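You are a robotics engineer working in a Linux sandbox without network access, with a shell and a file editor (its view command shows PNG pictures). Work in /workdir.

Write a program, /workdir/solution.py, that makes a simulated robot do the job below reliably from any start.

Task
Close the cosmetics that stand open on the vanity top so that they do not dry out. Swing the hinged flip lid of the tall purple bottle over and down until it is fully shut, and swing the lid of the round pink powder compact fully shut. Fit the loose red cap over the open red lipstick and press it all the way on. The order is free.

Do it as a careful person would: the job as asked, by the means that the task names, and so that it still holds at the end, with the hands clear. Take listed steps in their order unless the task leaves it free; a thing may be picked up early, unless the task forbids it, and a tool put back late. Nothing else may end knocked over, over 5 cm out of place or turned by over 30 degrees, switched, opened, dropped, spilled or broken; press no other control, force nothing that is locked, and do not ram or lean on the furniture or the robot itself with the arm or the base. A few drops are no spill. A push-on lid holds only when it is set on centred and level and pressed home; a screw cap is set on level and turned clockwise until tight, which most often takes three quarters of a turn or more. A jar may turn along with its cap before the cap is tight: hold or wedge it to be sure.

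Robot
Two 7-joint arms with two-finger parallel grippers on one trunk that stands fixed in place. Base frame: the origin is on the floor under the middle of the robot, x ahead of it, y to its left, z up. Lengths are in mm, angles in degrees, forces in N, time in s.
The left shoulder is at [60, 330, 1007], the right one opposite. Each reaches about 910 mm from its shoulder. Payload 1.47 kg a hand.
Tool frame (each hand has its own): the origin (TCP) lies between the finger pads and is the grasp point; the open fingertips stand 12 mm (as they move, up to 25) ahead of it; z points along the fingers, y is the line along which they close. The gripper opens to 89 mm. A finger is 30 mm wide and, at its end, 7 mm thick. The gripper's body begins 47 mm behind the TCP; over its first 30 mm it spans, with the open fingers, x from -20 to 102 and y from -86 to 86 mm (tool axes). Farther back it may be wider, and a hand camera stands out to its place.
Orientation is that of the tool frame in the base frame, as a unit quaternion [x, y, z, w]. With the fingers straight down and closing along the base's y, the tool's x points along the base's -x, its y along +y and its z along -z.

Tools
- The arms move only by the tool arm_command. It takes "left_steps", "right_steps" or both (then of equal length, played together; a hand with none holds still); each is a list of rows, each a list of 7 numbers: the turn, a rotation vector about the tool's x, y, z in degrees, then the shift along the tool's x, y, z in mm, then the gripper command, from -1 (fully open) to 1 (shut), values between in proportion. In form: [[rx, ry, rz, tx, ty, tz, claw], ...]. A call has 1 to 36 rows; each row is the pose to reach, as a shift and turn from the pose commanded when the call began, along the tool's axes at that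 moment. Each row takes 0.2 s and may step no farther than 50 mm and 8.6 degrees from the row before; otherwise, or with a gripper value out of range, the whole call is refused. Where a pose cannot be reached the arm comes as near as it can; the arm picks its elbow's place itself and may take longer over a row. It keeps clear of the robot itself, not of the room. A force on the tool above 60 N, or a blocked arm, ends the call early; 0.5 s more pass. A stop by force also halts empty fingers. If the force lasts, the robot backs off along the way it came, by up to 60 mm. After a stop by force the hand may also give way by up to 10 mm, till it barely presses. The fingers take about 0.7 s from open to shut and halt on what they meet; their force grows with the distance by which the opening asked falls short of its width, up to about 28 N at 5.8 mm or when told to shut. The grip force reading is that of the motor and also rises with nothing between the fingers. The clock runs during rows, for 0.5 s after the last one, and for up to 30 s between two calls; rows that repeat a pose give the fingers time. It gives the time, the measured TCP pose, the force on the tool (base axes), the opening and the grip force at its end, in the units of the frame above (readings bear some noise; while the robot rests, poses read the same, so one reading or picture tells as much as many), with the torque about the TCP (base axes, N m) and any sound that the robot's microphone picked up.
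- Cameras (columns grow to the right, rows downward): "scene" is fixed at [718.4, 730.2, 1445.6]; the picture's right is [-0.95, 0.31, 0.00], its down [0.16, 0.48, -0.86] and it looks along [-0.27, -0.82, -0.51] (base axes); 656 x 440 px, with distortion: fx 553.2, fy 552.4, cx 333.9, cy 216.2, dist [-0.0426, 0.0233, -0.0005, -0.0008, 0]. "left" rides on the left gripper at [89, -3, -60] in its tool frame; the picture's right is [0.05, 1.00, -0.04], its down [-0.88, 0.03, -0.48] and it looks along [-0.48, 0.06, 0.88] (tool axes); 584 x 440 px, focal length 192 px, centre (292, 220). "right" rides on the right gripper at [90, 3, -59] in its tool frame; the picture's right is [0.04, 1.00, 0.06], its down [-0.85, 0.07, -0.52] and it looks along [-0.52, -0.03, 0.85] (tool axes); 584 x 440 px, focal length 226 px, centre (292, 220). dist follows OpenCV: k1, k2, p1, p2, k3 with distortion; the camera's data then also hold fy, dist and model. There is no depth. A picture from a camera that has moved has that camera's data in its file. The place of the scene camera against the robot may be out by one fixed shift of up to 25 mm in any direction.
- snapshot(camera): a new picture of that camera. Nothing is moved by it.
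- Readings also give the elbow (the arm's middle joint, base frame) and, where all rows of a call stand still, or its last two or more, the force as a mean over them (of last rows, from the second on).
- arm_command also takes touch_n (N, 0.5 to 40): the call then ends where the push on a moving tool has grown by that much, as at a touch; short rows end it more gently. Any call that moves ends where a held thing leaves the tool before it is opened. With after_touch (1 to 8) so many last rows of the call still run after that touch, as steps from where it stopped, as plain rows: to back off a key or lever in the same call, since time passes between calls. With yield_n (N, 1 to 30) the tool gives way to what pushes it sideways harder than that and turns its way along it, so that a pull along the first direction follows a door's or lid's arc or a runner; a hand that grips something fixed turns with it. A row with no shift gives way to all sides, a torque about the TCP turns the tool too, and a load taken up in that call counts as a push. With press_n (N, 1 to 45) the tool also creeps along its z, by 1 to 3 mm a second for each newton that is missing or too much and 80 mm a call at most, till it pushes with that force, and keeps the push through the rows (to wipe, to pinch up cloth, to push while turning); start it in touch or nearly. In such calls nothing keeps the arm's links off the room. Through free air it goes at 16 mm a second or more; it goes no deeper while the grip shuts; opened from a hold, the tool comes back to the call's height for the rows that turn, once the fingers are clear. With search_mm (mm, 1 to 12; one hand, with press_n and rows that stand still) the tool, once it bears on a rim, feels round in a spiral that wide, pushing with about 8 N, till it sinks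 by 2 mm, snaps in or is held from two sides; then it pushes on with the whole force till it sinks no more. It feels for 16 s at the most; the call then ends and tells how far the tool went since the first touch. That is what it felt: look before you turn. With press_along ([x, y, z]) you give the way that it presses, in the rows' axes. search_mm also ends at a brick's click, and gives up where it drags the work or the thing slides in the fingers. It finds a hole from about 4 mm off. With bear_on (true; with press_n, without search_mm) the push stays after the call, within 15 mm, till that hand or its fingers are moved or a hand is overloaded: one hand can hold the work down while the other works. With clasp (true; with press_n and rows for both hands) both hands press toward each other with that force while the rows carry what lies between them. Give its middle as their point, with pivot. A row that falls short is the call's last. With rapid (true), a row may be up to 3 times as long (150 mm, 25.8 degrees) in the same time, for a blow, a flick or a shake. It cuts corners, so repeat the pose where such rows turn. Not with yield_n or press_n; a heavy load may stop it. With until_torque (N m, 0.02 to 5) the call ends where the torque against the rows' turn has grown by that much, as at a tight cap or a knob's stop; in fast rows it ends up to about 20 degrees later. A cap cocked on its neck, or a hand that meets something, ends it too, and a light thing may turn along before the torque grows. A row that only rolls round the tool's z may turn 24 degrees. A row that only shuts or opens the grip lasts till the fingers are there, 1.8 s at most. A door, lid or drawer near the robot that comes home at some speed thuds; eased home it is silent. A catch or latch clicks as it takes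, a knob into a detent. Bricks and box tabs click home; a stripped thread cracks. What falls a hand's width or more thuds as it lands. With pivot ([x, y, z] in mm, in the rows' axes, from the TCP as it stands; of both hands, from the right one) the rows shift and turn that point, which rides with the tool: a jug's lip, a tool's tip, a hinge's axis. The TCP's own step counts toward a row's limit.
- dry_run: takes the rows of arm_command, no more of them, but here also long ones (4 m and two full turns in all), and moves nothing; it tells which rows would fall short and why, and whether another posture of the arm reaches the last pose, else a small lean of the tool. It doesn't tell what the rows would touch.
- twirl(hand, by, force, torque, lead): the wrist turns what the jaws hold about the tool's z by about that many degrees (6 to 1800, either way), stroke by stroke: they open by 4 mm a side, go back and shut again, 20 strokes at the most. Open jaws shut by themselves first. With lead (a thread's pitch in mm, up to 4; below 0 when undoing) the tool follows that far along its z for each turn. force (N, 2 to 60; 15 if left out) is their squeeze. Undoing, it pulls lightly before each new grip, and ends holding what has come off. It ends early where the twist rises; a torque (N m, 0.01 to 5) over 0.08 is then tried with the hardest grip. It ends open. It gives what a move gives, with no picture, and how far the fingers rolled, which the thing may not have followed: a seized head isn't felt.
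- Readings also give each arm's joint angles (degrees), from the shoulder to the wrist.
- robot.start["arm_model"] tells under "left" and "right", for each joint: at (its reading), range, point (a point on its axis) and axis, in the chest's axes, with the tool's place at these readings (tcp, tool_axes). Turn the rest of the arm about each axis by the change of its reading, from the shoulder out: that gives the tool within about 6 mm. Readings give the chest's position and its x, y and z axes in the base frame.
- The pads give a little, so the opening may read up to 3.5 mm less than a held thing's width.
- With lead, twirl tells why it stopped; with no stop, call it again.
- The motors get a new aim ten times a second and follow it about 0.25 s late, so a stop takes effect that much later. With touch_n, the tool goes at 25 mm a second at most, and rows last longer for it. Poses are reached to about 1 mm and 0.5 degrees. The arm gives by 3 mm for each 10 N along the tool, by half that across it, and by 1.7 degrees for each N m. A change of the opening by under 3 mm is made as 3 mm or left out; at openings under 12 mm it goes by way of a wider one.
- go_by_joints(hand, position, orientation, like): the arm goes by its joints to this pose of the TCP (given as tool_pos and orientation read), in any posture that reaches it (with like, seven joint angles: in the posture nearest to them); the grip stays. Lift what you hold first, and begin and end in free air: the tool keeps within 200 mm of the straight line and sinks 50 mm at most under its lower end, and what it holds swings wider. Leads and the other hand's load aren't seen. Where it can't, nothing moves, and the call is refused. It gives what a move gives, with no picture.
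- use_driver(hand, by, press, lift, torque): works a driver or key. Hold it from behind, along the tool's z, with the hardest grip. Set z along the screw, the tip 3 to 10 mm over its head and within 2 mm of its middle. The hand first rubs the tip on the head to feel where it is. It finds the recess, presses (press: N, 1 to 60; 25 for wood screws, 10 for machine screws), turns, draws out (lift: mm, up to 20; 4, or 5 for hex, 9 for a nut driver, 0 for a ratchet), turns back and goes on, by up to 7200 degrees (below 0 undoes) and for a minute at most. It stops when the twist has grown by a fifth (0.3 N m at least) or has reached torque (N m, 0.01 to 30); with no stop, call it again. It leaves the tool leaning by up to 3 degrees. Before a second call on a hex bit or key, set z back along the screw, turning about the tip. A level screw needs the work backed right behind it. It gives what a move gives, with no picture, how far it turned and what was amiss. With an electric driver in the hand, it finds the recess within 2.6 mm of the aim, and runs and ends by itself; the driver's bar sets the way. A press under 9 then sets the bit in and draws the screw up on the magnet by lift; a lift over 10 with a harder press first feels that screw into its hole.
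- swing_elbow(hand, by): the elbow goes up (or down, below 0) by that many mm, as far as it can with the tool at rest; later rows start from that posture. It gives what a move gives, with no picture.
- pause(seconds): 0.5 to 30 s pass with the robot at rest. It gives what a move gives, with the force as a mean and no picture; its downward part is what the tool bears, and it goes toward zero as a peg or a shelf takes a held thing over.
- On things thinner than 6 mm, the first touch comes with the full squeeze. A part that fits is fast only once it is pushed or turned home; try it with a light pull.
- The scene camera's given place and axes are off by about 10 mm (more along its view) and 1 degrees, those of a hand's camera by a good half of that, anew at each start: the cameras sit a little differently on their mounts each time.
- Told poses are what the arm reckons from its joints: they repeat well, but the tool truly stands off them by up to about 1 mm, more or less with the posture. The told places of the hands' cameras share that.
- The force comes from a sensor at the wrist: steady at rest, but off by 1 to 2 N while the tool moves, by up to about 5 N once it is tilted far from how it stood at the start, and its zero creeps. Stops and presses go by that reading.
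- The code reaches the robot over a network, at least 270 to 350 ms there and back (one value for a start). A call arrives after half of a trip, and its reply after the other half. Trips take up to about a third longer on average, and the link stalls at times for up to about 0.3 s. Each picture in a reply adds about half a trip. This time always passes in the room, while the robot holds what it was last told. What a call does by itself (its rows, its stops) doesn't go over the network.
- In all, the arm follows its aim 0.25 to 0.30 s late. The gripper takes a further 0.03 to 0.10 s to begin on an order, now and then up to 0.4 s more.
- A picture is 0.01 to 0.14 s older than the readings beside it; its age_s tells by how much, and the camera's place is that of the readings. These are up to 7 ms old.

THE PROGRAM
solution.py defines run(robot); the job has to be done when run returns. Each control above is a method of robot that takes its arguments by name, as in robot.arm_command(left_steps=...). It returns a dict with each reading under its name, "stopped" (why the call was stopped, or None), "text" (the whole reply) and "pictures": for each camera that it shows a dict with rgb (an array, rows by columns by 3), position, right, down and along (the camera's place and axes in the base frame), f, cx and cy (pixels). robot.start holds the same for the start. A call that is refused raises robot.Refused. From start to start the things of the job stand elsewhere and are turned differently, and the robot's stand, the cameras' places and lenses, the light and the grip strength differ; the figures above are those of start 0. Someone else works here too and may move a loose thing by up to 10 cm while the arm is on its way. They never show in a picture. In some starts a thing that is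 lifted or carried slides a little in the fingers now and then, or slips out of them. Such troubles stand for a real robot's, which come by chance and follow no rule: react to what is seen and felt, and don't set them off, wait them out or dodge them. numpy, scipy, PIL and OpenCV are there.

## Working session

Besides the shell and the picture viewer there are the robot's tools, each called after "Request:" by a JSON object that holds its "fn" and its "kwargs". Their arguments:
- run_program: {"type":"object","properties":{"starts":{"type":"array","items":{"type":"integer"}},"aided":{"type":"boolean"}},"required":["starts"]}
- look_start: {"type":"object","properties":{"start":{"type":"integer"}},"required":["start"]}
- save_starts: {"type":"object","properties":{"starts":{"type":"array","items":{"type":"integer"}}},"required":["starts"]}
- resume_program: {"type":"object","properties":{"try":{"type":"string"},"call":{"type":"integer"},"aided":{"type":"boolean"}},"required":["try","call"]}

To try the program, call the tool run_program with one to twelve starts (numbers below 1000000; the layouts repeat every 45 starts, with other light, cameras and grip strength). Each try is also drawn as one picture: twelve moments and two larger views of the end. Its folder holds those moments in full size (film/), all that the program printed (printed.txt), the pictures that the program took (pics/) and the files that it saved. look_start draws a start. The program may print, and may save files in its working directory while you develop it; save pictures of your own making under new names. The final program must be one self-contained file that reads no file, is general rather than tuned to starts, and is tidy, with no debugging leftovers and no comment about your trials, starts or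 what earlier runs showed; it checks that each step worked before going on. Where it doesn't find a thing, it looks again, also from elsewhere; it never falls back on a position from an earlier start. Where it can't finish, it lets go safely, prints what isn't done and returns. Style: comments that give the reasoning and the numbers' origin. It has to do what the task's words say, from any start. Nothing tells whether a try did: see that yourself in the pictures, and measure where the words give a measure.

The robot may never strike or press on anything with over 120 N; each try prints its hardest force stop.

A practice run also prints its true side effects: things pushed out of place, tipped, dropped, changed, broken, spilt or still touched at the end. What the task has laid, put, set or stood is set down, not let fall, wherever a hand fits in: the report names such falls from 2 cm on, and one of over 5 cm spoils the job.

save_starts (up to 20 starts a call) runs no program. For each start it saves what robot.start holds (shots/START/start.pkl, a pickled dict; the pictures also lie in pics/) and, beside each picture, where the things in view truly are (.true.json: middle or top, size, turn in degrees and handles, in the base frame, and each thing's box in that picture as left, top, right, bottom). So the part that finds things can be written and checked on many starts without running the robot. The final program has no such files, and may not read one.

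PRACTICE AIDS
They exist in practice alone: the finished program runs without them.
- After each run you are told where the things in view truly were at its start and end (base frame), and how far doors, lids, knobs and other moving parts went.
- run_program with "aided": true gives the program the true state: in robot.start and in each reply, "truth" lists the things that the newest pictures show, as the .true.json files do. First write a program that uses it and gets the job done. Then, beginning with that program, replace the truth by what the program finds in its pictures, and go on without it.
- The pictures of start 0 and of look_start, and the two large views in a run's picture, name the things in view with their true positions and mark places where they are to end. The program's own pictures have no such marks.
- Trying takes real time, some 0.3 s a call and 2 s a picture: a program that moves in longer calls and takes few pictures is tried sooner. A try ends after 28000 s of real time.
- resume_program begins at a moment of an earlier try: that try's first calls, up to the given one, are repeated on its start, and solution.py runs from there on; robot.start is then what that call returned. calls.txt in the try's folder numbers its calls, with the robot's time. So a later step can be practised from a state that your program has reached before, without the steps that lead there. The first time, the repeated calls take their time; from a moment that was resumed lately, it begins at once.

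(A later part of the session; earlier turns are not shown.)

```bash
cd /workdir && ls -la . src dev && wc -l src/*.py
```

```text
.:
total 220
drwxr-xr-x 10 agent agent  4096 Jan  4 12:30 .
drwxr-xr-x 22 root  root   4096 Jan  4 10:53 ..
-rw-r--r--  1 agent agent   124 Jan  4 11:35 build.sh
drwxr-xr-x  2 agent agent  4096 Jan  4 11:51 dev
-rw-r--r--  1 agent agent   290 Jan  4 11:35 ed.py
-rw-r--r--  1 agent agent  1137 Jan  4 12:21 fv.py
-rw-r--r--  1 agent agent  1316 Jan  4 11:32 lib.py
-rw-r--r--  1 agent agent   614 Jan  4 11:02 mont.py
drwxr-xr-x  2 agent agent  4096 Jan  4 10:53 pics
-rw-r--r--  1 agent agent   151 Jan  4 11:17 pr.sh
drwxr-xr-x 30 agent agent  4096 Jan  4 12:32 runs
drwxr-xr-x 34 agent agent  4096 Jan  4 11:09 shots
-rw-r--r--  1 agent agent   337 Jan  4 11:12 showlog.py
-rw-r--r--  1 agent agent  3388 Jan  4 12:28 sim.py
-rw-r--r--  1 agent agent   249 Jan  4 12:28 simall.sh
-rw-r--r--  1 agent agent 67512 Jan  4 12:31 solution.py
drwxr-xr-x  2 agent agent  4096 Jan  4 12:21 src
drwxr-xr-x  2 agent agent  4096 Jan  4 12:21 src_old1
drwxr-xr-x  3 agent agent  4096 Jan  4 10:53 start0
-rw-r--r--  1 agent agent   885 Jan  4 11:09 summ.py
-rw-r--r--  1 agent agent  1127 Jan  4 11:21 t1.py
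-rw-r--r--  1 agent agent  2072 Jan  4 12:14 t10.py
-rw-r--r--  1 agent agent   773 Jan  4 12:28 t11.py
-rw-r--r--  1 agent agent  1221 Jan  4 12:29 t12.py
-rw-r--r--  1 agent agent   991 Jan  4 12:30 t13.py
-rw-r--r--  1 agent agent   768 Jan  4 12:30 t14.py
-rw-r--r--  1 agent agent   979 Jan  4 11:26 t2.py
-rw-r--r--  1 agent agent  2514 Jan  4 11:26 t3.py
-rw-r--r--  1 agent agent  1384 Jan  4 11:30 t4.py
-rw-r--r--  1 agent agent  1747 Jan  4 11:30 t5.py
-rw-r--r--  1 agent agent   922 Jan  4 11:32 t6.py
-rw-r--r--  1 agent agent   743 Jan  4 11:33 t7.py
-rw-r--r--  1 agent agent   568 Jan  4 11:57 t8.py
-rw-r--r--  1 agent agent  1133 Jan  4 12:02 t9.py
-rwxr-xr-x  1 agent agent   204 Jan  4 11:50 tr.sh
drwxr-xr-x  2 agent agent  4096 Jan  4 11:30 v
-rw-r--r--  1 agent agent   551 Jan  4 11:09 z.py

dev:
total 40
drwxr-xr-x  2 agent agent 4096 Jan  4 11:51 .
drwxr-xr-x 10 agent agent 4096 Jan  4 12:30 ..
-rw-r--r--  1 agent agent 2927 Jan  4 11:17 base.py
-rw-r--r--  1 agent agent 1307 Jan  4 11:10 e1.py
-rw-r--r--  1 agent agent 2980 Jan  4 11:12 e2.py
-rw-r--r--  1 agent agent 3653 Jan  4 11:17 e3.py
-rw-r--r--  1 agent agent  783 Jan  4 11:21 e4.py
-rw-r--r--  1 agent agent 5015 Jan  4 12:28 harness.py
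-rw-r--r--  1 agent agent  492 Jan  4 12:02 x.py

src:
total 84
drwxr-xr-x  2 agent agent  4096 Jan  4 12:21 .
drwxr-xr-x 10 agent agent  4096 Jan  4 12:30 ..
-rw-r--r--  1 agent agent  4380 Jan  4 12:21 a_geometry.py
-rw-r--r--  1 agent agent 26433 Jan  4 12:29 b_vision.py
-rw-r--r--  1 agent agent  9941 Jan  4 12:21 c_motion.py
-rw-r--r--  1 agent agent 12570 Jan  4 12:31 d_worker.py
-rw-r--r--  1 agent agent  9173 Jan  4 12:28 e_job.py
  131 src/a_geometry.py
  527 src/b_vision.py
  195 src/c_motion.py
  236 src/d_worker.py
  217 src/e_job.py
 1306 total
```

```bash
cd /workdir && cat src/a_geometry.py src/c_motion.py
```

```text
"""Close the flip-lid bottle, the powder compact and the lipstick on the vanity top.

The left arm does all the work, since the towel rack bars the right one's way. Its hand
camera finds the vanity and the things on it: simple solid models are fitted to their
outlines in pictures from several sides. Every move is first checked against these models.

Lengths are in mm, angles in degrees and forces in N, in the base frame unless said otherwise.
"""
import collections
import copy
import functools
import itertools

import cv2
import numpy as np
from scipy.optimize import least_squares, minimize
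from scipy.spatial.transform import Rotation

UP = np.array([0.0, 0.0, 1.0])


class Setback(Exception):
    """A step did not work out; it may be tried again after a fresh look."""


class Moved(Setback):
    """A picture does not show a thing where it was."""


# ---------------------------------------------------------------- geometry

def unit(v):
    return v / np.linalg.norm(v, axis=-1, keepdims=True)


def sin(degrees):
    return np.sin(np.radians(degrees))


def cos(degrees):
    return np.cos(np.radians(degrees))


def level(heading):
    """The level unit vector with this heading."""
    return np.array([cos(heading), sin(heading), 0.0])


def heading_of(v):
    return np.degrees(np.arctan2(v[1], v[0]))


def wrap(degrees):
    return (degrees + 180) % 360 - 180


def rotation(vector):
    """The matrix of a rotation vector given in degrees."""
    return cv2.Rodrigues(np.radians(np.asarray(vector, float)))[0]


def turn_between(axes, other):
    """The rotation vector, in the first frame's own axes, that leads to the other frame."""
    return Rotation.from_matrix(axes.T @ other).as_rotvec(degrees=True)


def tool_axes(heading, tilt, roll=0.0):
    """Fingers tilted from straight down toward a heading; without roll the camera is on top."""
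    z = level(heading) * sin(tilt) - UP * cos(tilt)
    x = level(heading) * cos(tilt) + UP * sin(tilt)
    return np.column_stack([x, np.cross(z, x), z]) @ rotation(UP * roll)


def shifted(pose, by):
    """A pose is a pair of a position and a matrix whose columns are the tool's axes."""
    return pose[0] + by, pose[1]


def stacked(poses):
    return np.array([p for p, _ in poses]), np.array([r for _, r in poses])


def subdivide(poses, step, turn):
    """The path after its first pose, in straight steps no longer than step and turn."""
    out = []
    for (p0, r0), (p1, r1) in zip(poses, poses[1:]):
        spin = turn_between(r0, r1)
        n = int(max(np.linalg.norm(p1 - p0) / step, np.linalg.norm(spin) / turn)) + 1
        out += [(p0 + (p1 - p0) * k / n, r0 @ rotation(spin * k / n)) for k in range(1, n + 1)]
    return out


def rings(*profile):
    """Points round the z axis, one circle for each (radius, height)."""
    a = np.arange(0, 360, 10)
    return np.vstack([np.c_[r * cos(a), r * sin(a), np.full(len(a), z)] for r, z in profile])


def corners(*box):
    """The corners of a box given as its x, y and z ranges."""
    return np.array(list(itertools.product(*box)), float)


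# ---------------------------------------------------------------- the hand's shape

FULL_OPENING = 89.0
TIP = 24.5  # the fingertips' lead over the TCP when nearly shut


def hand_boxes(opening):
    """Boxes in tool axes that enclose the hand: the given sizes, the rest read off pictures."""
    half = opening / 2
    # The fingers swing on 55 mm links, so they draw back from 25 to 12 mm as they open.
    tip = np.sqrt(55 ** 2 - (half - 8.5) ** 2) - 30
    one_side = [
        ((-15, 15), (half, half + 7), (tip - 14, tip)),  # fingertip
        ((-15, 15), (half, half + 12), (tip - 38, tip - 14)),  # finger
        ((-15, 15), (half + 2, half + 22), (tip - 54, tip - 38)),  # finger's root
        ((-15, 15), (half + 5, half + 35), (tip - 72, tip - 54)),  # inner link
        ((-9, 9), (35, 62 + 0.54 * half), (-95, tip - 68)),  # outer link
    ]
    other_side = [(x, (-y[1], -y[0]), z) for x, y, z in one_side]
    return one_side + other_side + [
        ((-20, 20), (-50, 50), (-77, -47)),  # body, front
        ((-33, 33), (-50, 50), (-150, -77)),  # body, back
        ((-60, -30), (-20, 20), (-117, -76)),  # box under the body
        ((76, 114), (-19, 19), (-92, -52)),  # camera, with the play of its mount
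        ((35, 80), (-6, 6), (-115, -75)),  # camera's bracket
    ]


# ---------------------------------------------------------------- the arm

SHOULDER = np.array([60.0, 330.0, 1007.0])


class Arm:
    """Moves one hand through absolute poses and keeps its latest readings."""

    def __init__(self, robot, side):
        self.robot, self.side = robot, side
        self.asked_opening = FULL_OPENING
        self.clicked = False
        self.read(robot.start)

    def read(self, reply):
        def get(name):
            return np.array(reply[f"{self.side}_{name}"], float)

        self.pose = get("tool_pos"), Rotation.from_quat(get("orientation")).as_matrix()
        self.wrench = np.r_[get("wrist_force"), 1000 * get("torque")]
        self.opening, self.joints = float(get("gripper_width")), get("joint angles")
        self.clicked |= any(line.startswith("heard") and ("click" in line or "snap" in line)
                            for line in reply["text"].splitlines())
        return reply

    def rows(self, poses, commanded=None):
        """Rows count from the commanded pose; with no load, the measured one stands in for it."""
        position, axes = commanded or self.pose
        claw = 1 - 2 * self.asked_opening / FULL_OPENING
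        return {f"{self.side}_steps": [np.r_[turn_between(axes, r), (p - position) @ axes, claw].tolist()
                                       for p, r in poses]}

    def command(self, poses, commanded=None, **options):
        return self.read(self.robot.arm_command(**self.rows(poses, commanded), **options))

    def can_follow(self, poses):
        return "would fall short" not in self.robot.dry_run(**self.rows(poses))["text"]

    def follow(self, poses, step=35.0, **options):
        """Go through the poses; True if a touch that was asked for ended the move."""
        path = subdivide([self.pose] + poses, step, 7.5)
        for first in range(0, len(path), 36):
            reply = self.command(path[first:first + 36], **options)
            if reply["stopped"] and "as was asked" in reply["stopped"]:
                return True
            if reply["stopped"]:
                raise Setback(reply["stopped"])
        if np.linalg.norm(self.pose[0] - path[-1][0]) > 8:
            raise Setback("the arm fell short")
        return False

    def feel_down(self, pose):
        """Creep toward the pose until something bears the hand; False if nothing does. The force
        reading wanders in motion, so a touch counts only when it recurs at the same height."""
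        last = np.inf
        while self.follow([pose], step=2, touch_n=2.5):
            if self.pose[0][2] > last - 1:
                return True
            last = self.pose[0][2]
        return False

    def go_by_joints(self, pose, like):
        self.read(self.robot.go_by_joints(hand=self.side, position=pose[0].tolist(), like=like.tolist(),
                                          orientation=Rotation.from_matrix(pose[1]).as_quat().tolist()))

    def settle(self):
        """The hand still creeps by half a millimetre when a move's reply comes."""
        self.read(self.robot.pause(seconds=0.5))

    def set_opening(self, opening):
        if opening != self.asked_opening:
            self.asked_opening = opening
            self.command([self.pose])

    def press(self, limit, travel=8):
        """From a touch, press down harder by stages until a click, the limit of force or that
        of travel; then take the load off. Gives the last load read, as force and torque.

        The arm is a soft, skew spring of about 1 N/mm: aimed straight down it would wander off
        sideways and tip the work over. So each stage aims along the give that the last one showed.
        """
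        touch, rest = self.pose, self.wrench
        aim, borne = touch, 0
        give = np.array([0, 0, 0, 0, 0, -0.7])  # turn and shift for each newton

        def loaded(force):
            return np.r_[touch[0][:2], self.pose[0][2]] + give[3:] * force, touch[1] @ rotation(give[:3] * force)

        for force in np.linspace(7, limit, round(limit / 7)):
            if np.linalg.norm(give[3:]) * force < 33:
                poses, borne = [loaded((borne + force) / 2), loaded(force)], force
            else:
                # An arm left 40 mm short of its aim counts as blocked, so deeper pushes are brief.
                poses = [loaded(borne + (force - borne) * share) for share in (0, 0.5, 1, 1, 1, 0.5, 0)]
            aim = self.pose if self.command(poses, aim)["stopped"] else poses[-1]
            load = self.wrench - rest
            if self.clicked or touch[0][2] - self.pose[0][2] > travel:
                break
            if load[2] > 0.4 * borne:
                give = np.r_[turn_between(self.pose[1], aim[1]), aim[0] - self.pose[0]] / load[2]
        self.command(subdivide([aim, loaded(0)], 8, 4), aim)
        return load


class Chain:
    """The left arm's kinematics, worked out for many postures at once."""

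    def __init__(self, start):
        model, chest = start["arm_model"]["left"], np.array(start["chest axes"])
        self.at, self.limits = np.array(model["at"]), np.array(model["range"]).T
        self.points = np.array([*model["point"], model["tcp"]]) @ chest + start["chest position"]
        self.axes = unit(np.array(model["axis"]) @ chest)
        self.tool = Rotation.from_matrix((np.array(model["tool_axes"]) @ chest).T).as_matrix()

    def place(self, joints):
        """The joints' points followed by the TCP, the joints' axes, and the tool's axes."""
        turns = Rotation.from_rotvec(((joints - self.at)[..., None] * self.axes).reshape(-1, 3), degrees=True)
        frames = np.stack(list(itertools.accumulate(turns.as_matrix().reshape(-1, 7, 3, 3).swapaxes(0, 1), np.matmul)))
        links = np.einsum("jnab,jb->nja", frames, np.diff(self.points, axis=0))
        points = self.points[0] + np.pad(links, ((0, 0), (1, 0), (0, 0))).cumsum(1)
        return points, np.einsum("jnab,jb->nja", frames, self.axes), frames[-1] @ self.tool

    def toward(self, joints, poses, steps):
        """Bring each posture to its pose by the least joint motion, which is what the robot does."""
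        positions, axes = stacked(poses)
        for _ in range(steps):
            points, spins, tool = self.place(joints)
            # Lengths count in units of 300 mm, about a link, to weigh as much as radians.
            miss = np.c_[(positions - points[:, -1]) / 300,
                         Rotation.from_matrix(axes @ tool.swapaxes(1, 2)).as_rotvec()]
            effect = np.dstack([np.cross(spins, points[:, -1:] - points[:, :-1]) / 300, spins])
            damped = effect.swapaxes(1, 2) @ effect + 1e-3 * np.eye(6)
            change = np.degrees(effect @ np.linalg.solve(damped, miss[..., None]))[..., 0]
            joints = joints + change / np.maximum(abs(change).max(1, keepdims=True) / 20, 1)
        return joints

    def natural(self, poses):
        """Postures for the poses, come to from facing them with the elbow up."""
        return self.toward(np.array([[-heading_of(p - SHOULDER), -10, 0, 100, 0, 60, 0] for p, _ in poses]), poses, 16)

    def along(self, joints, path):
        """The postures that the arm passes through when it follows a finely divided path."""
        postures = itertools.accumulate(path, lambda last, pose: self.toward(last, [pose], 2), initial=joints[None])
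        return np.vstack(list(postures)[1:])

    def strain(self, joints, poses):
        """Below 0 when easy. Over 1 when the pose is missed, the arm (649 mm from shoulder to
        wrist) all but straight, a joint within 5 degrees of its end or the wrist about to flip."""
        points = self.place(joints)[0]
        return np.max([np.linalg.norm(points[:, -1] - stacked(poses)[0], axis=1) - 1,
                       (np.linalg.norm(points[:, 5] - points[:, 0], axis=1) - 590) / 50,
                       (30 - abs(np.clip(joints, *self.limits)[:, None] - self.limits).min((1, 2))) / 25,
                       (abs(joints[:, 4]) - 60) / 60], axis=0)

    def room(self, joints, solids):
        """The distance from the solids of forearm and wrist, taken as a string of 55 mm balls."""
        points, spins, tool = self.place(joints)
        elbow, wrist, tcp = points[:, 3], points[:, 5], points[:, 7]
        balls = [elbow + (wrist - elbow) * share for share in np.linspace(0, 1, 8)]
        balls += [wrist + spins[:, 5] * aside for aside in (-35, 35)]
        balls += [tcp - tool[:, :, 2] * behind for behind in (150, 190, 230, 260)]
        return distances(np.stack(balls, 1), solids).min(1) - 55


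# ---------------------------------------------------------------- keeping clear

def surface_points(box, spacing):
    ticks = [np.linspace(low, high, int((high - low) / spacing) + 2) for low, high in box]
    grid = np.array(list(itertools.product(*ticks)))
    return grid[((grid == grid.min(0)) | (grid == grid.max(0))).any(1)]


@functools.lru_cache(maxsize=None)
def hand_points(opening):
    return np.vstack([surface_points(box, 14) for box in hand_boxes(opening)])


def distances(points, solids):
    """Each point's distance from the nearest solid; 0 inside one."""
    flat = points.reshape(-1, 3).T.astype(np.float32)
    least = np.inf
    for middle, frame, half_sizes, rounding in solids:
        local = frame.T.astype(np.float32) @ flat - (middle @ frame).astype(np.float32)[:, None]
        x, y, z = np.maximum(abs(local) - np.float32(half_sizes - [rounding, rounding, 0])[:, None], 0)
        least = np.minimum(least, np.maximum(np.sqrt(x * x + y * y) - float(rounding), 0) ** 2 + z * z)
    return np.sqrt(least).reshape(points.shape[:-1])


def hand_room(poses, solids, opening, load=()):
    """For each pose, the distance from the solids of the hand and of the points it carries."""
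    positions, axes = stacked(poses)
    local = np.vstack([hand_points(round(opening)), *load])
    return distances(local @ axes.swapaxes(1, 2) + positions[:, None], solids).min(1)
```

```bash
cd /workdir && cat src/d_worker.py
```

```text
# ---------------------------------------------------------------- looking and getting about

Plan = collections.namedtuple("Plan", "cost poses note", defaults=[None])


def recognise(views, vanity):
    """The things that the pictures show on the vanity, by name."""
    found = {}
    for kinds, count in (((Bottle,), 2), ((Compact,), 2), ((Lipstick, Cap, Capped), 4)):
        ranked = []
        for foot, kind in itertools.product(kinds[0].spots(views, vanity, count), kinds):
            thing = max(kind.guesses(foot), key=lambda guess: guess.score(views))
            agreement = thing.fit(views, list(found.values()))
            if agreement > 0.45:
                ranked.append((agreement * thing.score(views), thing))
        for merit, thing in sorted(ranked, key=lambda pair: -pair[0]):
            taken = any(distances(thing.solids()[0][0], other.solids()) < 8 for other in found.values())
            if merit > 0 and not taken and not found.keys() & {thing.name, *thing.rules_out}:
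                found[thing.name] = thing
    return found


class Worker:
    """Knows where things stand and takes the left hand among them."""

    def __init__(self, robot):
        self.robot = robot
        self.arm, self.chain = Arm(robot, "left"), Chain(robot.start)
        self.camera = Camera(self.arm)
        self.ahead = heading_of(self.arm.pose[0] - SHOULDER)  # the hand starts out toward the work
        self.vanity = None
        self.things = {}
        self.load = []  # points of what the hand holds, in tool axes
        self.wary = True  # whether one picture is enough to call a thing moved

    def others(self, *these):
        return [thing for thing in self.things.values() if thing not in these]

    def solids(self, *without):
        return self.vanity.solids() + [s for thing in self.others(*without) for s in thing.solids()]

    def lookout(self, radius=470, swing=0, turn=0, tilt=40):
        """A pose 240 mm above the shoulder, which is higher than all that stands on a vanity."""
        return SHOULDER + level(self.ahead + swing) * radius + UP * 240, tool_axes(self.ahead + turn, tilt)

    def unwind(self):
        """Go to the lookout in the natural posture, however the joints were wound up."""
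        self.arm.go_by_joints(self.lookout(), self.chain.natural([self.lookout()])[0])

    def find_vanity(self):
        """Swing the idle arm aside, and look round from above until the vanity is made out."""
        idle = Arm(self.robot, "right")
        idle.settle()
        idle.follow([(np.array([330.0, -470.0, 1290.0]), tool_axes(120, 0))], step=45)
        raised = [(np.r_[self.arm.pose[0][:2], 1280], self.arm.pose[1])]
        if self.arm.can_follow(raised):
            self.arm.follow(raised)
        self.unwind()
        views = []
        for place in ((), (540, 12, -30, 40), (520, -12, 15, 25), (430, 25, 25, 30), (430, -25, -25, 30)):
            if self.arm.can_follow([self.lookout(*place)]):
                self.arm.follow([self.lookout(*place)])
                views.append(self.camera.look())
                self.vanity = Vanity.find(views) if len(views) >= 3 else None
                if self.vanity:
                    return
        raise Setback("the vanity was not found")

    def rated(self, plans, solids, opening, least=4.0):
        """The workable plans, those first that are roomy, in easy reach and kind to the wrist."""
        costs, rooms = np.zeros(len(plans)), np.full(len(plans), 30.0)
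        alive, joints = np.arange(len(plans)), self.chain.natural([plan.poses[0] for plan in plans])
        count = len(plans[0].poses)
        for k in sorted({1 % count, *np.linspace(0, count - 1, 8).round().astype(int)}):
            poses = [plans[i].poses[k] for i in alive]
            joints = self.chain.toward(joints, poses, 5)
            strain = self.chain.strain(joints, poses)
            room = np.minimum(self.chain.room(joints, solids), hand_room(poses, solids, opening, self.load))
            awkward = (joints[:, 6] / 120) ** 2 + np.clip((25 - joints[:, 5]) / 30, 0, 1.5)  # twisted, bent back
            costs[alive] = np.maximum(costs[alive], np.maximum(strain, 0) ** 2 + awkward)
            rooms[alive] = np.minimum(rooms[alive], room)
            good = (strain <= 1) & (room >= least)
            alive, joints = alive[good], joints[good]
            if not good.any():
                return []
        plans = [plans[i]._replace(cost=plans[i].cost + costs[i] + 30 / rooms[i]) for i in alive]
        return sorted(plans, key=lambda plan: plan.cost)

    def route(self, poses, margin):
        """The shortest of some simple ways to the first pose that is clear and leaves the arm
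        able to follow the other poses; None if there is none."""
        start, goal, solids = self.arm.pose, poses[0], self.solids()
        hub = self.vanity.to_base([100, 230, 300])

        def ways_out(pose):
            over = UP * max(hub[2] - pose[0][2], 0)
            back = -unit(pose[1][:, 2] * [1, 1, 0] + 1e-6)
            aside = self.vanity.axes[:, 1]  # away from the towel rack
            return [[]] + [[shifted(pose, by)] for by in (
                UP * 60, UP * 60 + back * 60, UP * 60 + aside * 50, UP * 70 + back * 150,
                over, over + back * 100, over + aside * 100)]

        def length(way):
            return np.linalg.norm(np.diff(stacked([start] + way)[0], axis=0), axis=1).sum()

        def roomy(path, room):
            # Keep the margin, or as much of it as can be gained since leaving a tight spot.
            gone = np.linalg.norm(stacked(path)[0][:, None] - [start[0], goal[0]], axis=2)
            return (room >= np.minimum((room[[0, -1]] - 2 + 0.1 * gone).min(1), margin)).all()

        middles = [[], [(hub, tool_axes(heading_of(hub - SHOULDER), 25))]]
        ways = [a + m + b + [goal] for a in ways_out(start) for m in middles for b in ways_out(goal)]
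        failures = collections.Counter()
        for way in sorted(ways, key=length):
            # If the arm can't follow a few ways of one kind, it won't follow their likes either.
            kind = any(position is hub for position, _ in way)
            path = [start] + subdivide([start] + way, 15, 6)
            if failures[kind] >= 3 or not roomy(path, hand_room(path, solids, self.arm.opening, self.load)):
                continue
            whole = path + subdivide(poses, 15, 6)
            joints = self.chain.along(self.arm.joints, whole)
            strain, room = self.chain.strain(joints, whole), self.chain.room(joints, solids)
            if (strain.max() <= max(strain[0], 1) + 0.06 and room.min() >= min(room[0] - 1, 3)
                    and roomy(path, room[:len(path)]) and self.arm.can_follow(way + poses[1::3] + poses[-1:])):
                return way
            failures[kind] += 1
        return None

    def go_to_first(self, plans):
        """Go to the first pose of the first plan that there is a way to; gives it, or None."""
        for plan in plans[:12]:
            way = self.route(plan.poses, 25) or self.route(plan.poses, 10)
            if way:
                self.arm.follow([pose for pose in way for _ in range(2)])  # a repeat keeps the corner
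                return plan
        return None

    def start_best(self, plans, solids, opening, least=4.0):
        """Go to the first pose of the best plan, by way of the lookout if need be; gives the plan."""
        if opening < self.arm.asked_opening:
            self.arm.set_opening(opening)
        plans = self.rated(plans, solids, opening, least)
        plan = self.go_to_first([plan for plan in plans if plan.cost < plans[0].cost + 1.5])
        if plans and not plan:
            self.withdraw()
            plan = self.go_to_first(plans)
        if not plan:
            raise Setback("there is no clear way for the hand")
        return plan

    def withdraw(self):
        """Rise out of the work until a swing of the joints to the lookout is clear, and make it."""
        home, solids = self.chain.natural([self.lookout()])[0], self.solids()
        start = self.arm.pose
        inward = unit((self.lookout()[0] - start[0]) * [1, 1, 0] + 1e-6)
        for height, back in itertools.product((300, 380, 230), (0, 60, 120, 200, 300)):
            pose = shifted(start, UP * max(self.vanity.origin[2] + height - start[0][2], 0) + inward * back)
            swing = np.linspace(self.chain.along(self.arm.joints, subdivide([start, pose], 30, 6))[-1], home, 20)
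            points, _, axes = self.chain.place(swing)
            room = hand_room(list(zip(points[:, -1], axes)), solids, self.arm.opening, self.load)
            if min(*room, *self.chain.room(swing, solids)) > 50 and self.go_to_first([Plan(0, [pose])]):
                return self.unwind()
        if not self.go_to_first([Plan(0, [self.lookout()])]):
            raise Setback("there is no clear way back for the hand")

    def look_from(self, target, offset):
        """Take a picture of the target from an offset (outward, left, up), or from as near
        to that as the hand fits in."""
        ahead = heading_of(target - SHOULDER)
        view = self.camera.views[0]
        lens = (view.origin - view.pose[0]) @ view.pose[1]
        # The picture is free of the fingers round a spot 10 degrees above its middle.
        sight = view.pose[1].T @ view.axes @ [0, -sin(10), cos(10)]
        plans = []
        for outward, higher in ((0, 0), (-20, 40), (40, 30), (-50, 90), (80, 70), (0, 120), (-100, 160), (-180, 160)):
            eye = target + rotation(UP * ahead) @ (np.array(offset) + [outward, 0, higher])
            for turn, tilt in itertools.product(range(-60, 61, 20), range(-5, 76, 10)):
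                axes = tool_axes(ahead + turn, tilt)
                aside = np.degrees(np.linalg.norm(unit(target - eye) - axes @ sight))
                if aside < 28:
                    plans.append(Plan(np.hypot(outward, higher) / 40 + (aside / 25) ** 2, [(eye - axes @ lens, axes)]))
        self.start_best(plans, self.solids(), 0, least=25)
        view = self.camera.look()
        for points in self.load:
            view.hide(points @ view.pose[1].T + view.pose[0])
        return view

    def survey(self):
        """Find all the things afresh; looks from more places while one of them is missing."""
        rounds = (([170, 150, 0], [(-130, -20, 350), (-10, 130, 350), (20, -30, 370)]),
                  ([130, 120, 0], [(-60, 60, 330), (-170, 90, 330), (-70, -60, 340)]),
                  ([200, 350, 0], [(-130, -60, 400), (-60, 120, 400), (0, -40, 420)]))
        found = {}
        for target, offsets in rounds:
            views = [self.look_from(self.vanity.to_base(target), offset) for offset in offsets]
            found = {**recognise(views, self.vanity), **found}
            if len(found) + len(self.load) + (Capped.name in found) >= 4:
                break
        self.things = found
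        standing = [thing.foot[2] for thing in found.values() if thing.name != Cap.name]
        if standing:
            self.vanity = self.vanity.refined(views, np.median(standing))

    def thing(self, kind):
        if kind.name not in self.things:
            raise Setback(f"the {kind.name} was not found")
        return self.things[kind.name]

    def check_places(self, view):
        """Someone else works here, and may have moved any of the things."""
        for thing in self.things.values():
            if self.wary and thing.is_missing(view, self.others(thing)):
                raise Moved(f"the {thing.name} has moved")

    def inspect(self, thing, height, offsets):
        """Refit a thing to close pictures, taken from these offsets to a point above its foot."""
        views = []
        for offset in offsets:
            views.append(self.look_from(thing.foot + UP * height, offset))
            self.check_places(views[-1])
        if thing.fit(views, self.others(thing), reaches=(10, 6, 3, 2, 2)) < 0.5 and self.wary:
            raise Moved(f"the {thing.name} has moved")
        return views

    def confirm(self, thing):
        """Look once more just before touching a thing."""
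        view = self.camera.look()
        self.check_places(view)
        twin, others = copy.deepcopy(thing), self.others(thing)
        if self.wary and len(thing.borders(view, others)[0]) > 30:
            agreement = twin.fit([view], others, [10, 10, 0, 0, 0, 0], reaches=(10, 5, 2))
            if agreement < 0.35 or np.linalg.norm(twin.foot - thing.foot) > 3.5:
                raise Moved(f"the {thing.name} has moved")
        return view
```

```bash
cd /workdir && cat src/e_job.py
```

```text
# ---------------------------------------------------------------- the two lids

FINGERTIPS = surface_points(((-15, 15), (-7, 7), (-14, TIP)), 2)  # the shut fingers, in tool axes
# A catch takes up to 42 N at the lid's very edge, so up to 50 N where the fingers bear; the
# robot stops at 60 N.
FIRM = 56


def fingertips_at(point, axes):
    """The pose that puts the lowest edge of the shut fingers at the point."""
    points = FINGERTIPS @ axes.T
    return point - points[points[:, 2] < points[:, 2].min() + 0.1].mean(0), axes


def pushing_pose(thing, angle, axes):
    """The pose in which the shut fingers just touch the outside of a lid at this angle."""
    hinge, along, normal = thing.lid_frame(angle)
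    position = fingertips_at(along * thing.PUSH_AT * thing.scale, axes)[0]
    points = (FINGERTIPS @ axes.T + position) / thing.scale
    out, across, off = (points @ np.c_[along, np.cross(along, normal), normal]).T
    on_lid = (np.hypot(out - thing.RADIUS, across) < thing.RADIUS) | (
        (abs(across) < 5) & (out > 0) & (out < thing.LENGTH))
    return hinge + position + normal * (thing.THICKNESS - off[on_lid].min()) * thing.scale, axes


def press_home(arm, pose):
    """Feel down toward the pose that the hand has on the shut thing, press, and lift off.

    It has caught if it clicked, or if it stays down: a catch holds a lid up by about 3 mm.
    """
    caught = arm.feel_down(shifted(pose, -UP * 9))
    if caught:
        before = arm.pose[0][2]
        arm.press(FIRM)
        if not arm.clicked:
            arm.follow([shifted(arm.pose, UP * 6)], step=3)
            caught = arm.feel_down(shifted(pose, -UP * 9)) and arm.pose[0][2] < before - 2.5
    arm.follow([shifted(arm.pose, UP * 35)], step=7)
    return caught


def push_shut(worker, thing):
    """Push a lid along its arc with the shut fingers and press it into its catch."""
    ahead = heading_of(thing.foot - SHOULDER)
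    # The arc ends at 12 degrees, above the catch. It starts 12 mm off the lid: level with
    # it while it leans back, else along its normal.
    angles = np.linspace(max(thing.angle, 12), 12, int(abs(thing.angle) / 6) + 2)
    off = 12 * thing.lid_frame(min(angles[0], 90))[2]
    plans = []
    for turn, tilt in itertools.product(range(-75, 76, 15), range(15, 66, 10)):
        arc = [pushing_pose(thing, angle, tool_axes(ahead + turn, tilt)) for angle in angles]
        # A lid that leans back is lifted best by the fingers' flat side, square to it.
        askew = cos(ahead + turn - thing.heading) ** 2 if thing.angle > 90 else 0
        plans.append(Plan(2 * askew, [shifted(arc[0], off + UP * 30), shifted(arc[0], off)] + arc))
    poses = worker.start_best(plans, worker.solids(thing), 0).poses
    worker.confirm(thing)
    worker.arm.clicked = False
    worker.arm.follow(poses[1:], step=8)
    thing.state[4] = 0
    if not press_home(worker.arm, pushing_pose(thing, 0, poses[0][1])):
        raise Setback(f"the {thing.name}'s lid did not catch")


def swing_by_pinch(worker, compact):
    """Take the compact's lid between the fingers and turn it most of the way down.

    Its hinge is stiffer than its grip on the marble, so a push on the upright lid would
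    only slide it away. A held lid presses the pan onto the top instead.
    """
    arm, radius = worker.arm, compact.RADIUS * compact.scale

    def pinch(angle, slant, side, back=0):
        hinge, along, normal = compact.lid_frame(angle)
        z = np.cross(along, normal) * sin(slant) - along * cos(slant)
        middle = hinge + along * radius + normal * compact.THICKNESS / 2
        # The fingertips go 18 mm in over the lid's rim.
        return middle - z * (radius - 18 + TIP + back), np.c_[np.cross(side * normal, z), side * normal, z]

    plans = []
    for slant, side, end in itertools.product(range(-60, 61, 10), (1, -1), (42, 50, 58, 66)):
        arc = [pinch(angle, slant, side) for angle in np.linspace(compact.angle, end, 14)]
        plans.append(Plan(((end - 42) / 14) ** 2,
                          [pinch(compact.angle, slant, side, 40), *arc, pinch(end, slant, side, 35)], end))
    _, poses, end = worker.start_best(plans, worker.solids(compact) + compact.solids()[:1], 30)
    arm.set_opening(30)
    worker.confirm(compact)
    arm.follow(poses[1:2], step=10)
    try:
        arm.set_opening(0)
        if abs(arm.opening - compact.THICKNESS) > 4.5:
            raise Setback("the fingers missed the compact's lid")
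        arm.follow(poses[2:-1])
        compact.state[4] = end
    finally:
        arm.set_opening(20)
        arm.follow([shifted(arm.pose, -35 * arm.pose[1][:, 2])], step=10)


def close_compact(worker):
    compact = worker.thing(Compact)
    worker.inspect(compact, 25, [(10, -70, 170), (-90, 0, 160), (0, 90, 160)])
    if compact.angle > 68:
        swing_by_pinch(worker, compact)
    push_shut(worker, compact)


def close_bottle(worker):
    bottle = worker.thing(Bottle)
    worker.inspect(bottle, 170, [(-20, -70, 150), (-120, 0, 110), (-20, 100, 130)])
    push_shut(worker, bottle)


# ---------------------------------------------------------------- the lipstick

def holding_pose(mouth, axes):
    """The pads' middle, 12 mm ahead of the TCP, holds the cap 30 mm above its mouth."""
    return mouth + UP * 30 - axes[:, 2] * 12, axes


def upright_plans(foot, heights, tilts):
    """Plans to bring the cap's mouth through these heights above a spot."""
    ahead = heading_of(foot - SHOULDER)
    return [Plan(0, [holding_pose(foot + UP * height, tool_axes(ahead + turn, tilt)) for height in heights], tilt)
            for turn, tilt in itertools.product(range(-100, 101, 10), tilts)]


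def pick_cap(worker, cap, lipstick, views):
    arm = worker.arm
    later = worker.rated(upright_plans(lipstick.foot, (80, 29), range(10, 71, 5)), worker.solids(cap, lipstick), 34)
    costs = {plan.note: plan.cost for plan in reversed(later)}
    if not costs:
        raise Setback("the hand does not fit in over the lipstick")
    plans = [plan._replace(cost=costs[plan.note]) for plan in upright_plans(cap.foot, (45, 20, 0), costs)]
    _, poses, worker.tilt = worker.start_best(plans, worker.solids(cap), 38)
    arm.set_opening(38)
    cap.fit(views + [worker.confirm(cap)], worker.others(cap), [5, 5, 2, 0, 0, 0])
    arm.follow([holding_pose(cap.foot, poses[0][1])], step=10)
    worker.confirm(cap)
    arm.set_opening(0)
    if not 16 < arm.opening < 24:
        arm.set_opening(38)
        raise Setback("the fingers missed the cap")
    del worker.things[cap.name]
    worker.mouth = (cap.foot - arm.pose[0]) @ arm.pose[1] * [1, 0, 1]
    worker.load = [(cap.parts()[0][0] - arm.pose[0]) @ arm.pose[1]]
    worker.camera.look()
    arm.follow([shifted(arm.pose, UP * 45)], step=12)


def fit_cap(worker, lipstick):
    arm = worker.arm
    poses = worker.start_best(upright_plans(lipstick.foot, (80, 29), [worker.tilt]), worker.solids(lipstick), 34).poses
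    axes, aim = poses[0][1], lipstick.foot
    worker.camera.look()

    def at(height):
        return aim + UP * height - axes @ worker.mouth, axes

    def mouth():
        return arm.pose[0] + arm.pose[1] @ worker.mouth

    arm.clicked = False
    for height in (74, 68, 60):
        if arm.follow([at(height)], step=3, touch_n=3):
            raise Setback("the cap met the lipstick's tip")
    for _ in range(12):
        for height in (53, 50):
            arm.follow([at(height)], step=3)
        arm.feel_down(at(22))
        first = mouth()
        if first[2] - aim[2] < 39:
            break
        load = arm.press(14, travel=3)
        if first[2] - mouth()[2] > 3:
            aim[:2] = first[:2]
            arm.feel_down(at(22))
            break
        twist = load[3:] - np.cross(mouth() - arm.pose[0], load[:3])
        print("peck", first - lipstick.foot, np.cross(UP, twist) / load[2], load[:3])
        aim[:2] = (first + 0.7 * unit(np.cross(UP, twist)))[:2]
        arm.follow([shifted(arm.pose, UP * 10)], step=5)
    else:
        raise Setback("the cap did not go over the sleeve")
    print("seat", mouth() - lipstick.foot, arm.clicked)
    load = arm.press(49)
    print("home", mouth() - lipstick.foot, arm.clicked, load[:3])
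    arm.set_opening(34)
    worker.load = []
    del worker.things[lipstick.name]
    worker.things[Capped.name] = Capped(aim)
    arm.follow([shifted(arm.pose, UP * 50)], step=12)


def cap_lipstick(worker):
    cap, lipstick = worker.thing(Cap), worker.thing(Lipstick)
    worker.inspect(lipstick, 30, [(-80, -30, 150), (-20, 80, 150)])
    views = worker.inspect(cap, 20, [(-20, 80, 150), (-80, -30, 150)])
    pick_cap(worker, cap, lipstick, views)
    fit_cap(worker, lipstick)


def run(robot):
    worker = Worker(robot)
    worker.find_vanity()
    worker.survey()
    for step in (close_compact, close_bottle, cap_lipstick):
        for attempt in range(2):
            try:
                step(worker)
                worker.withdraw()
                break
            except Setback as trouble:
                print("setback:", trouble)
                worker.survey()
    worker.survey()
    print({n: round(t.angle, 1) for n, t in worker.things.items()})
    worker.withdraw()
```

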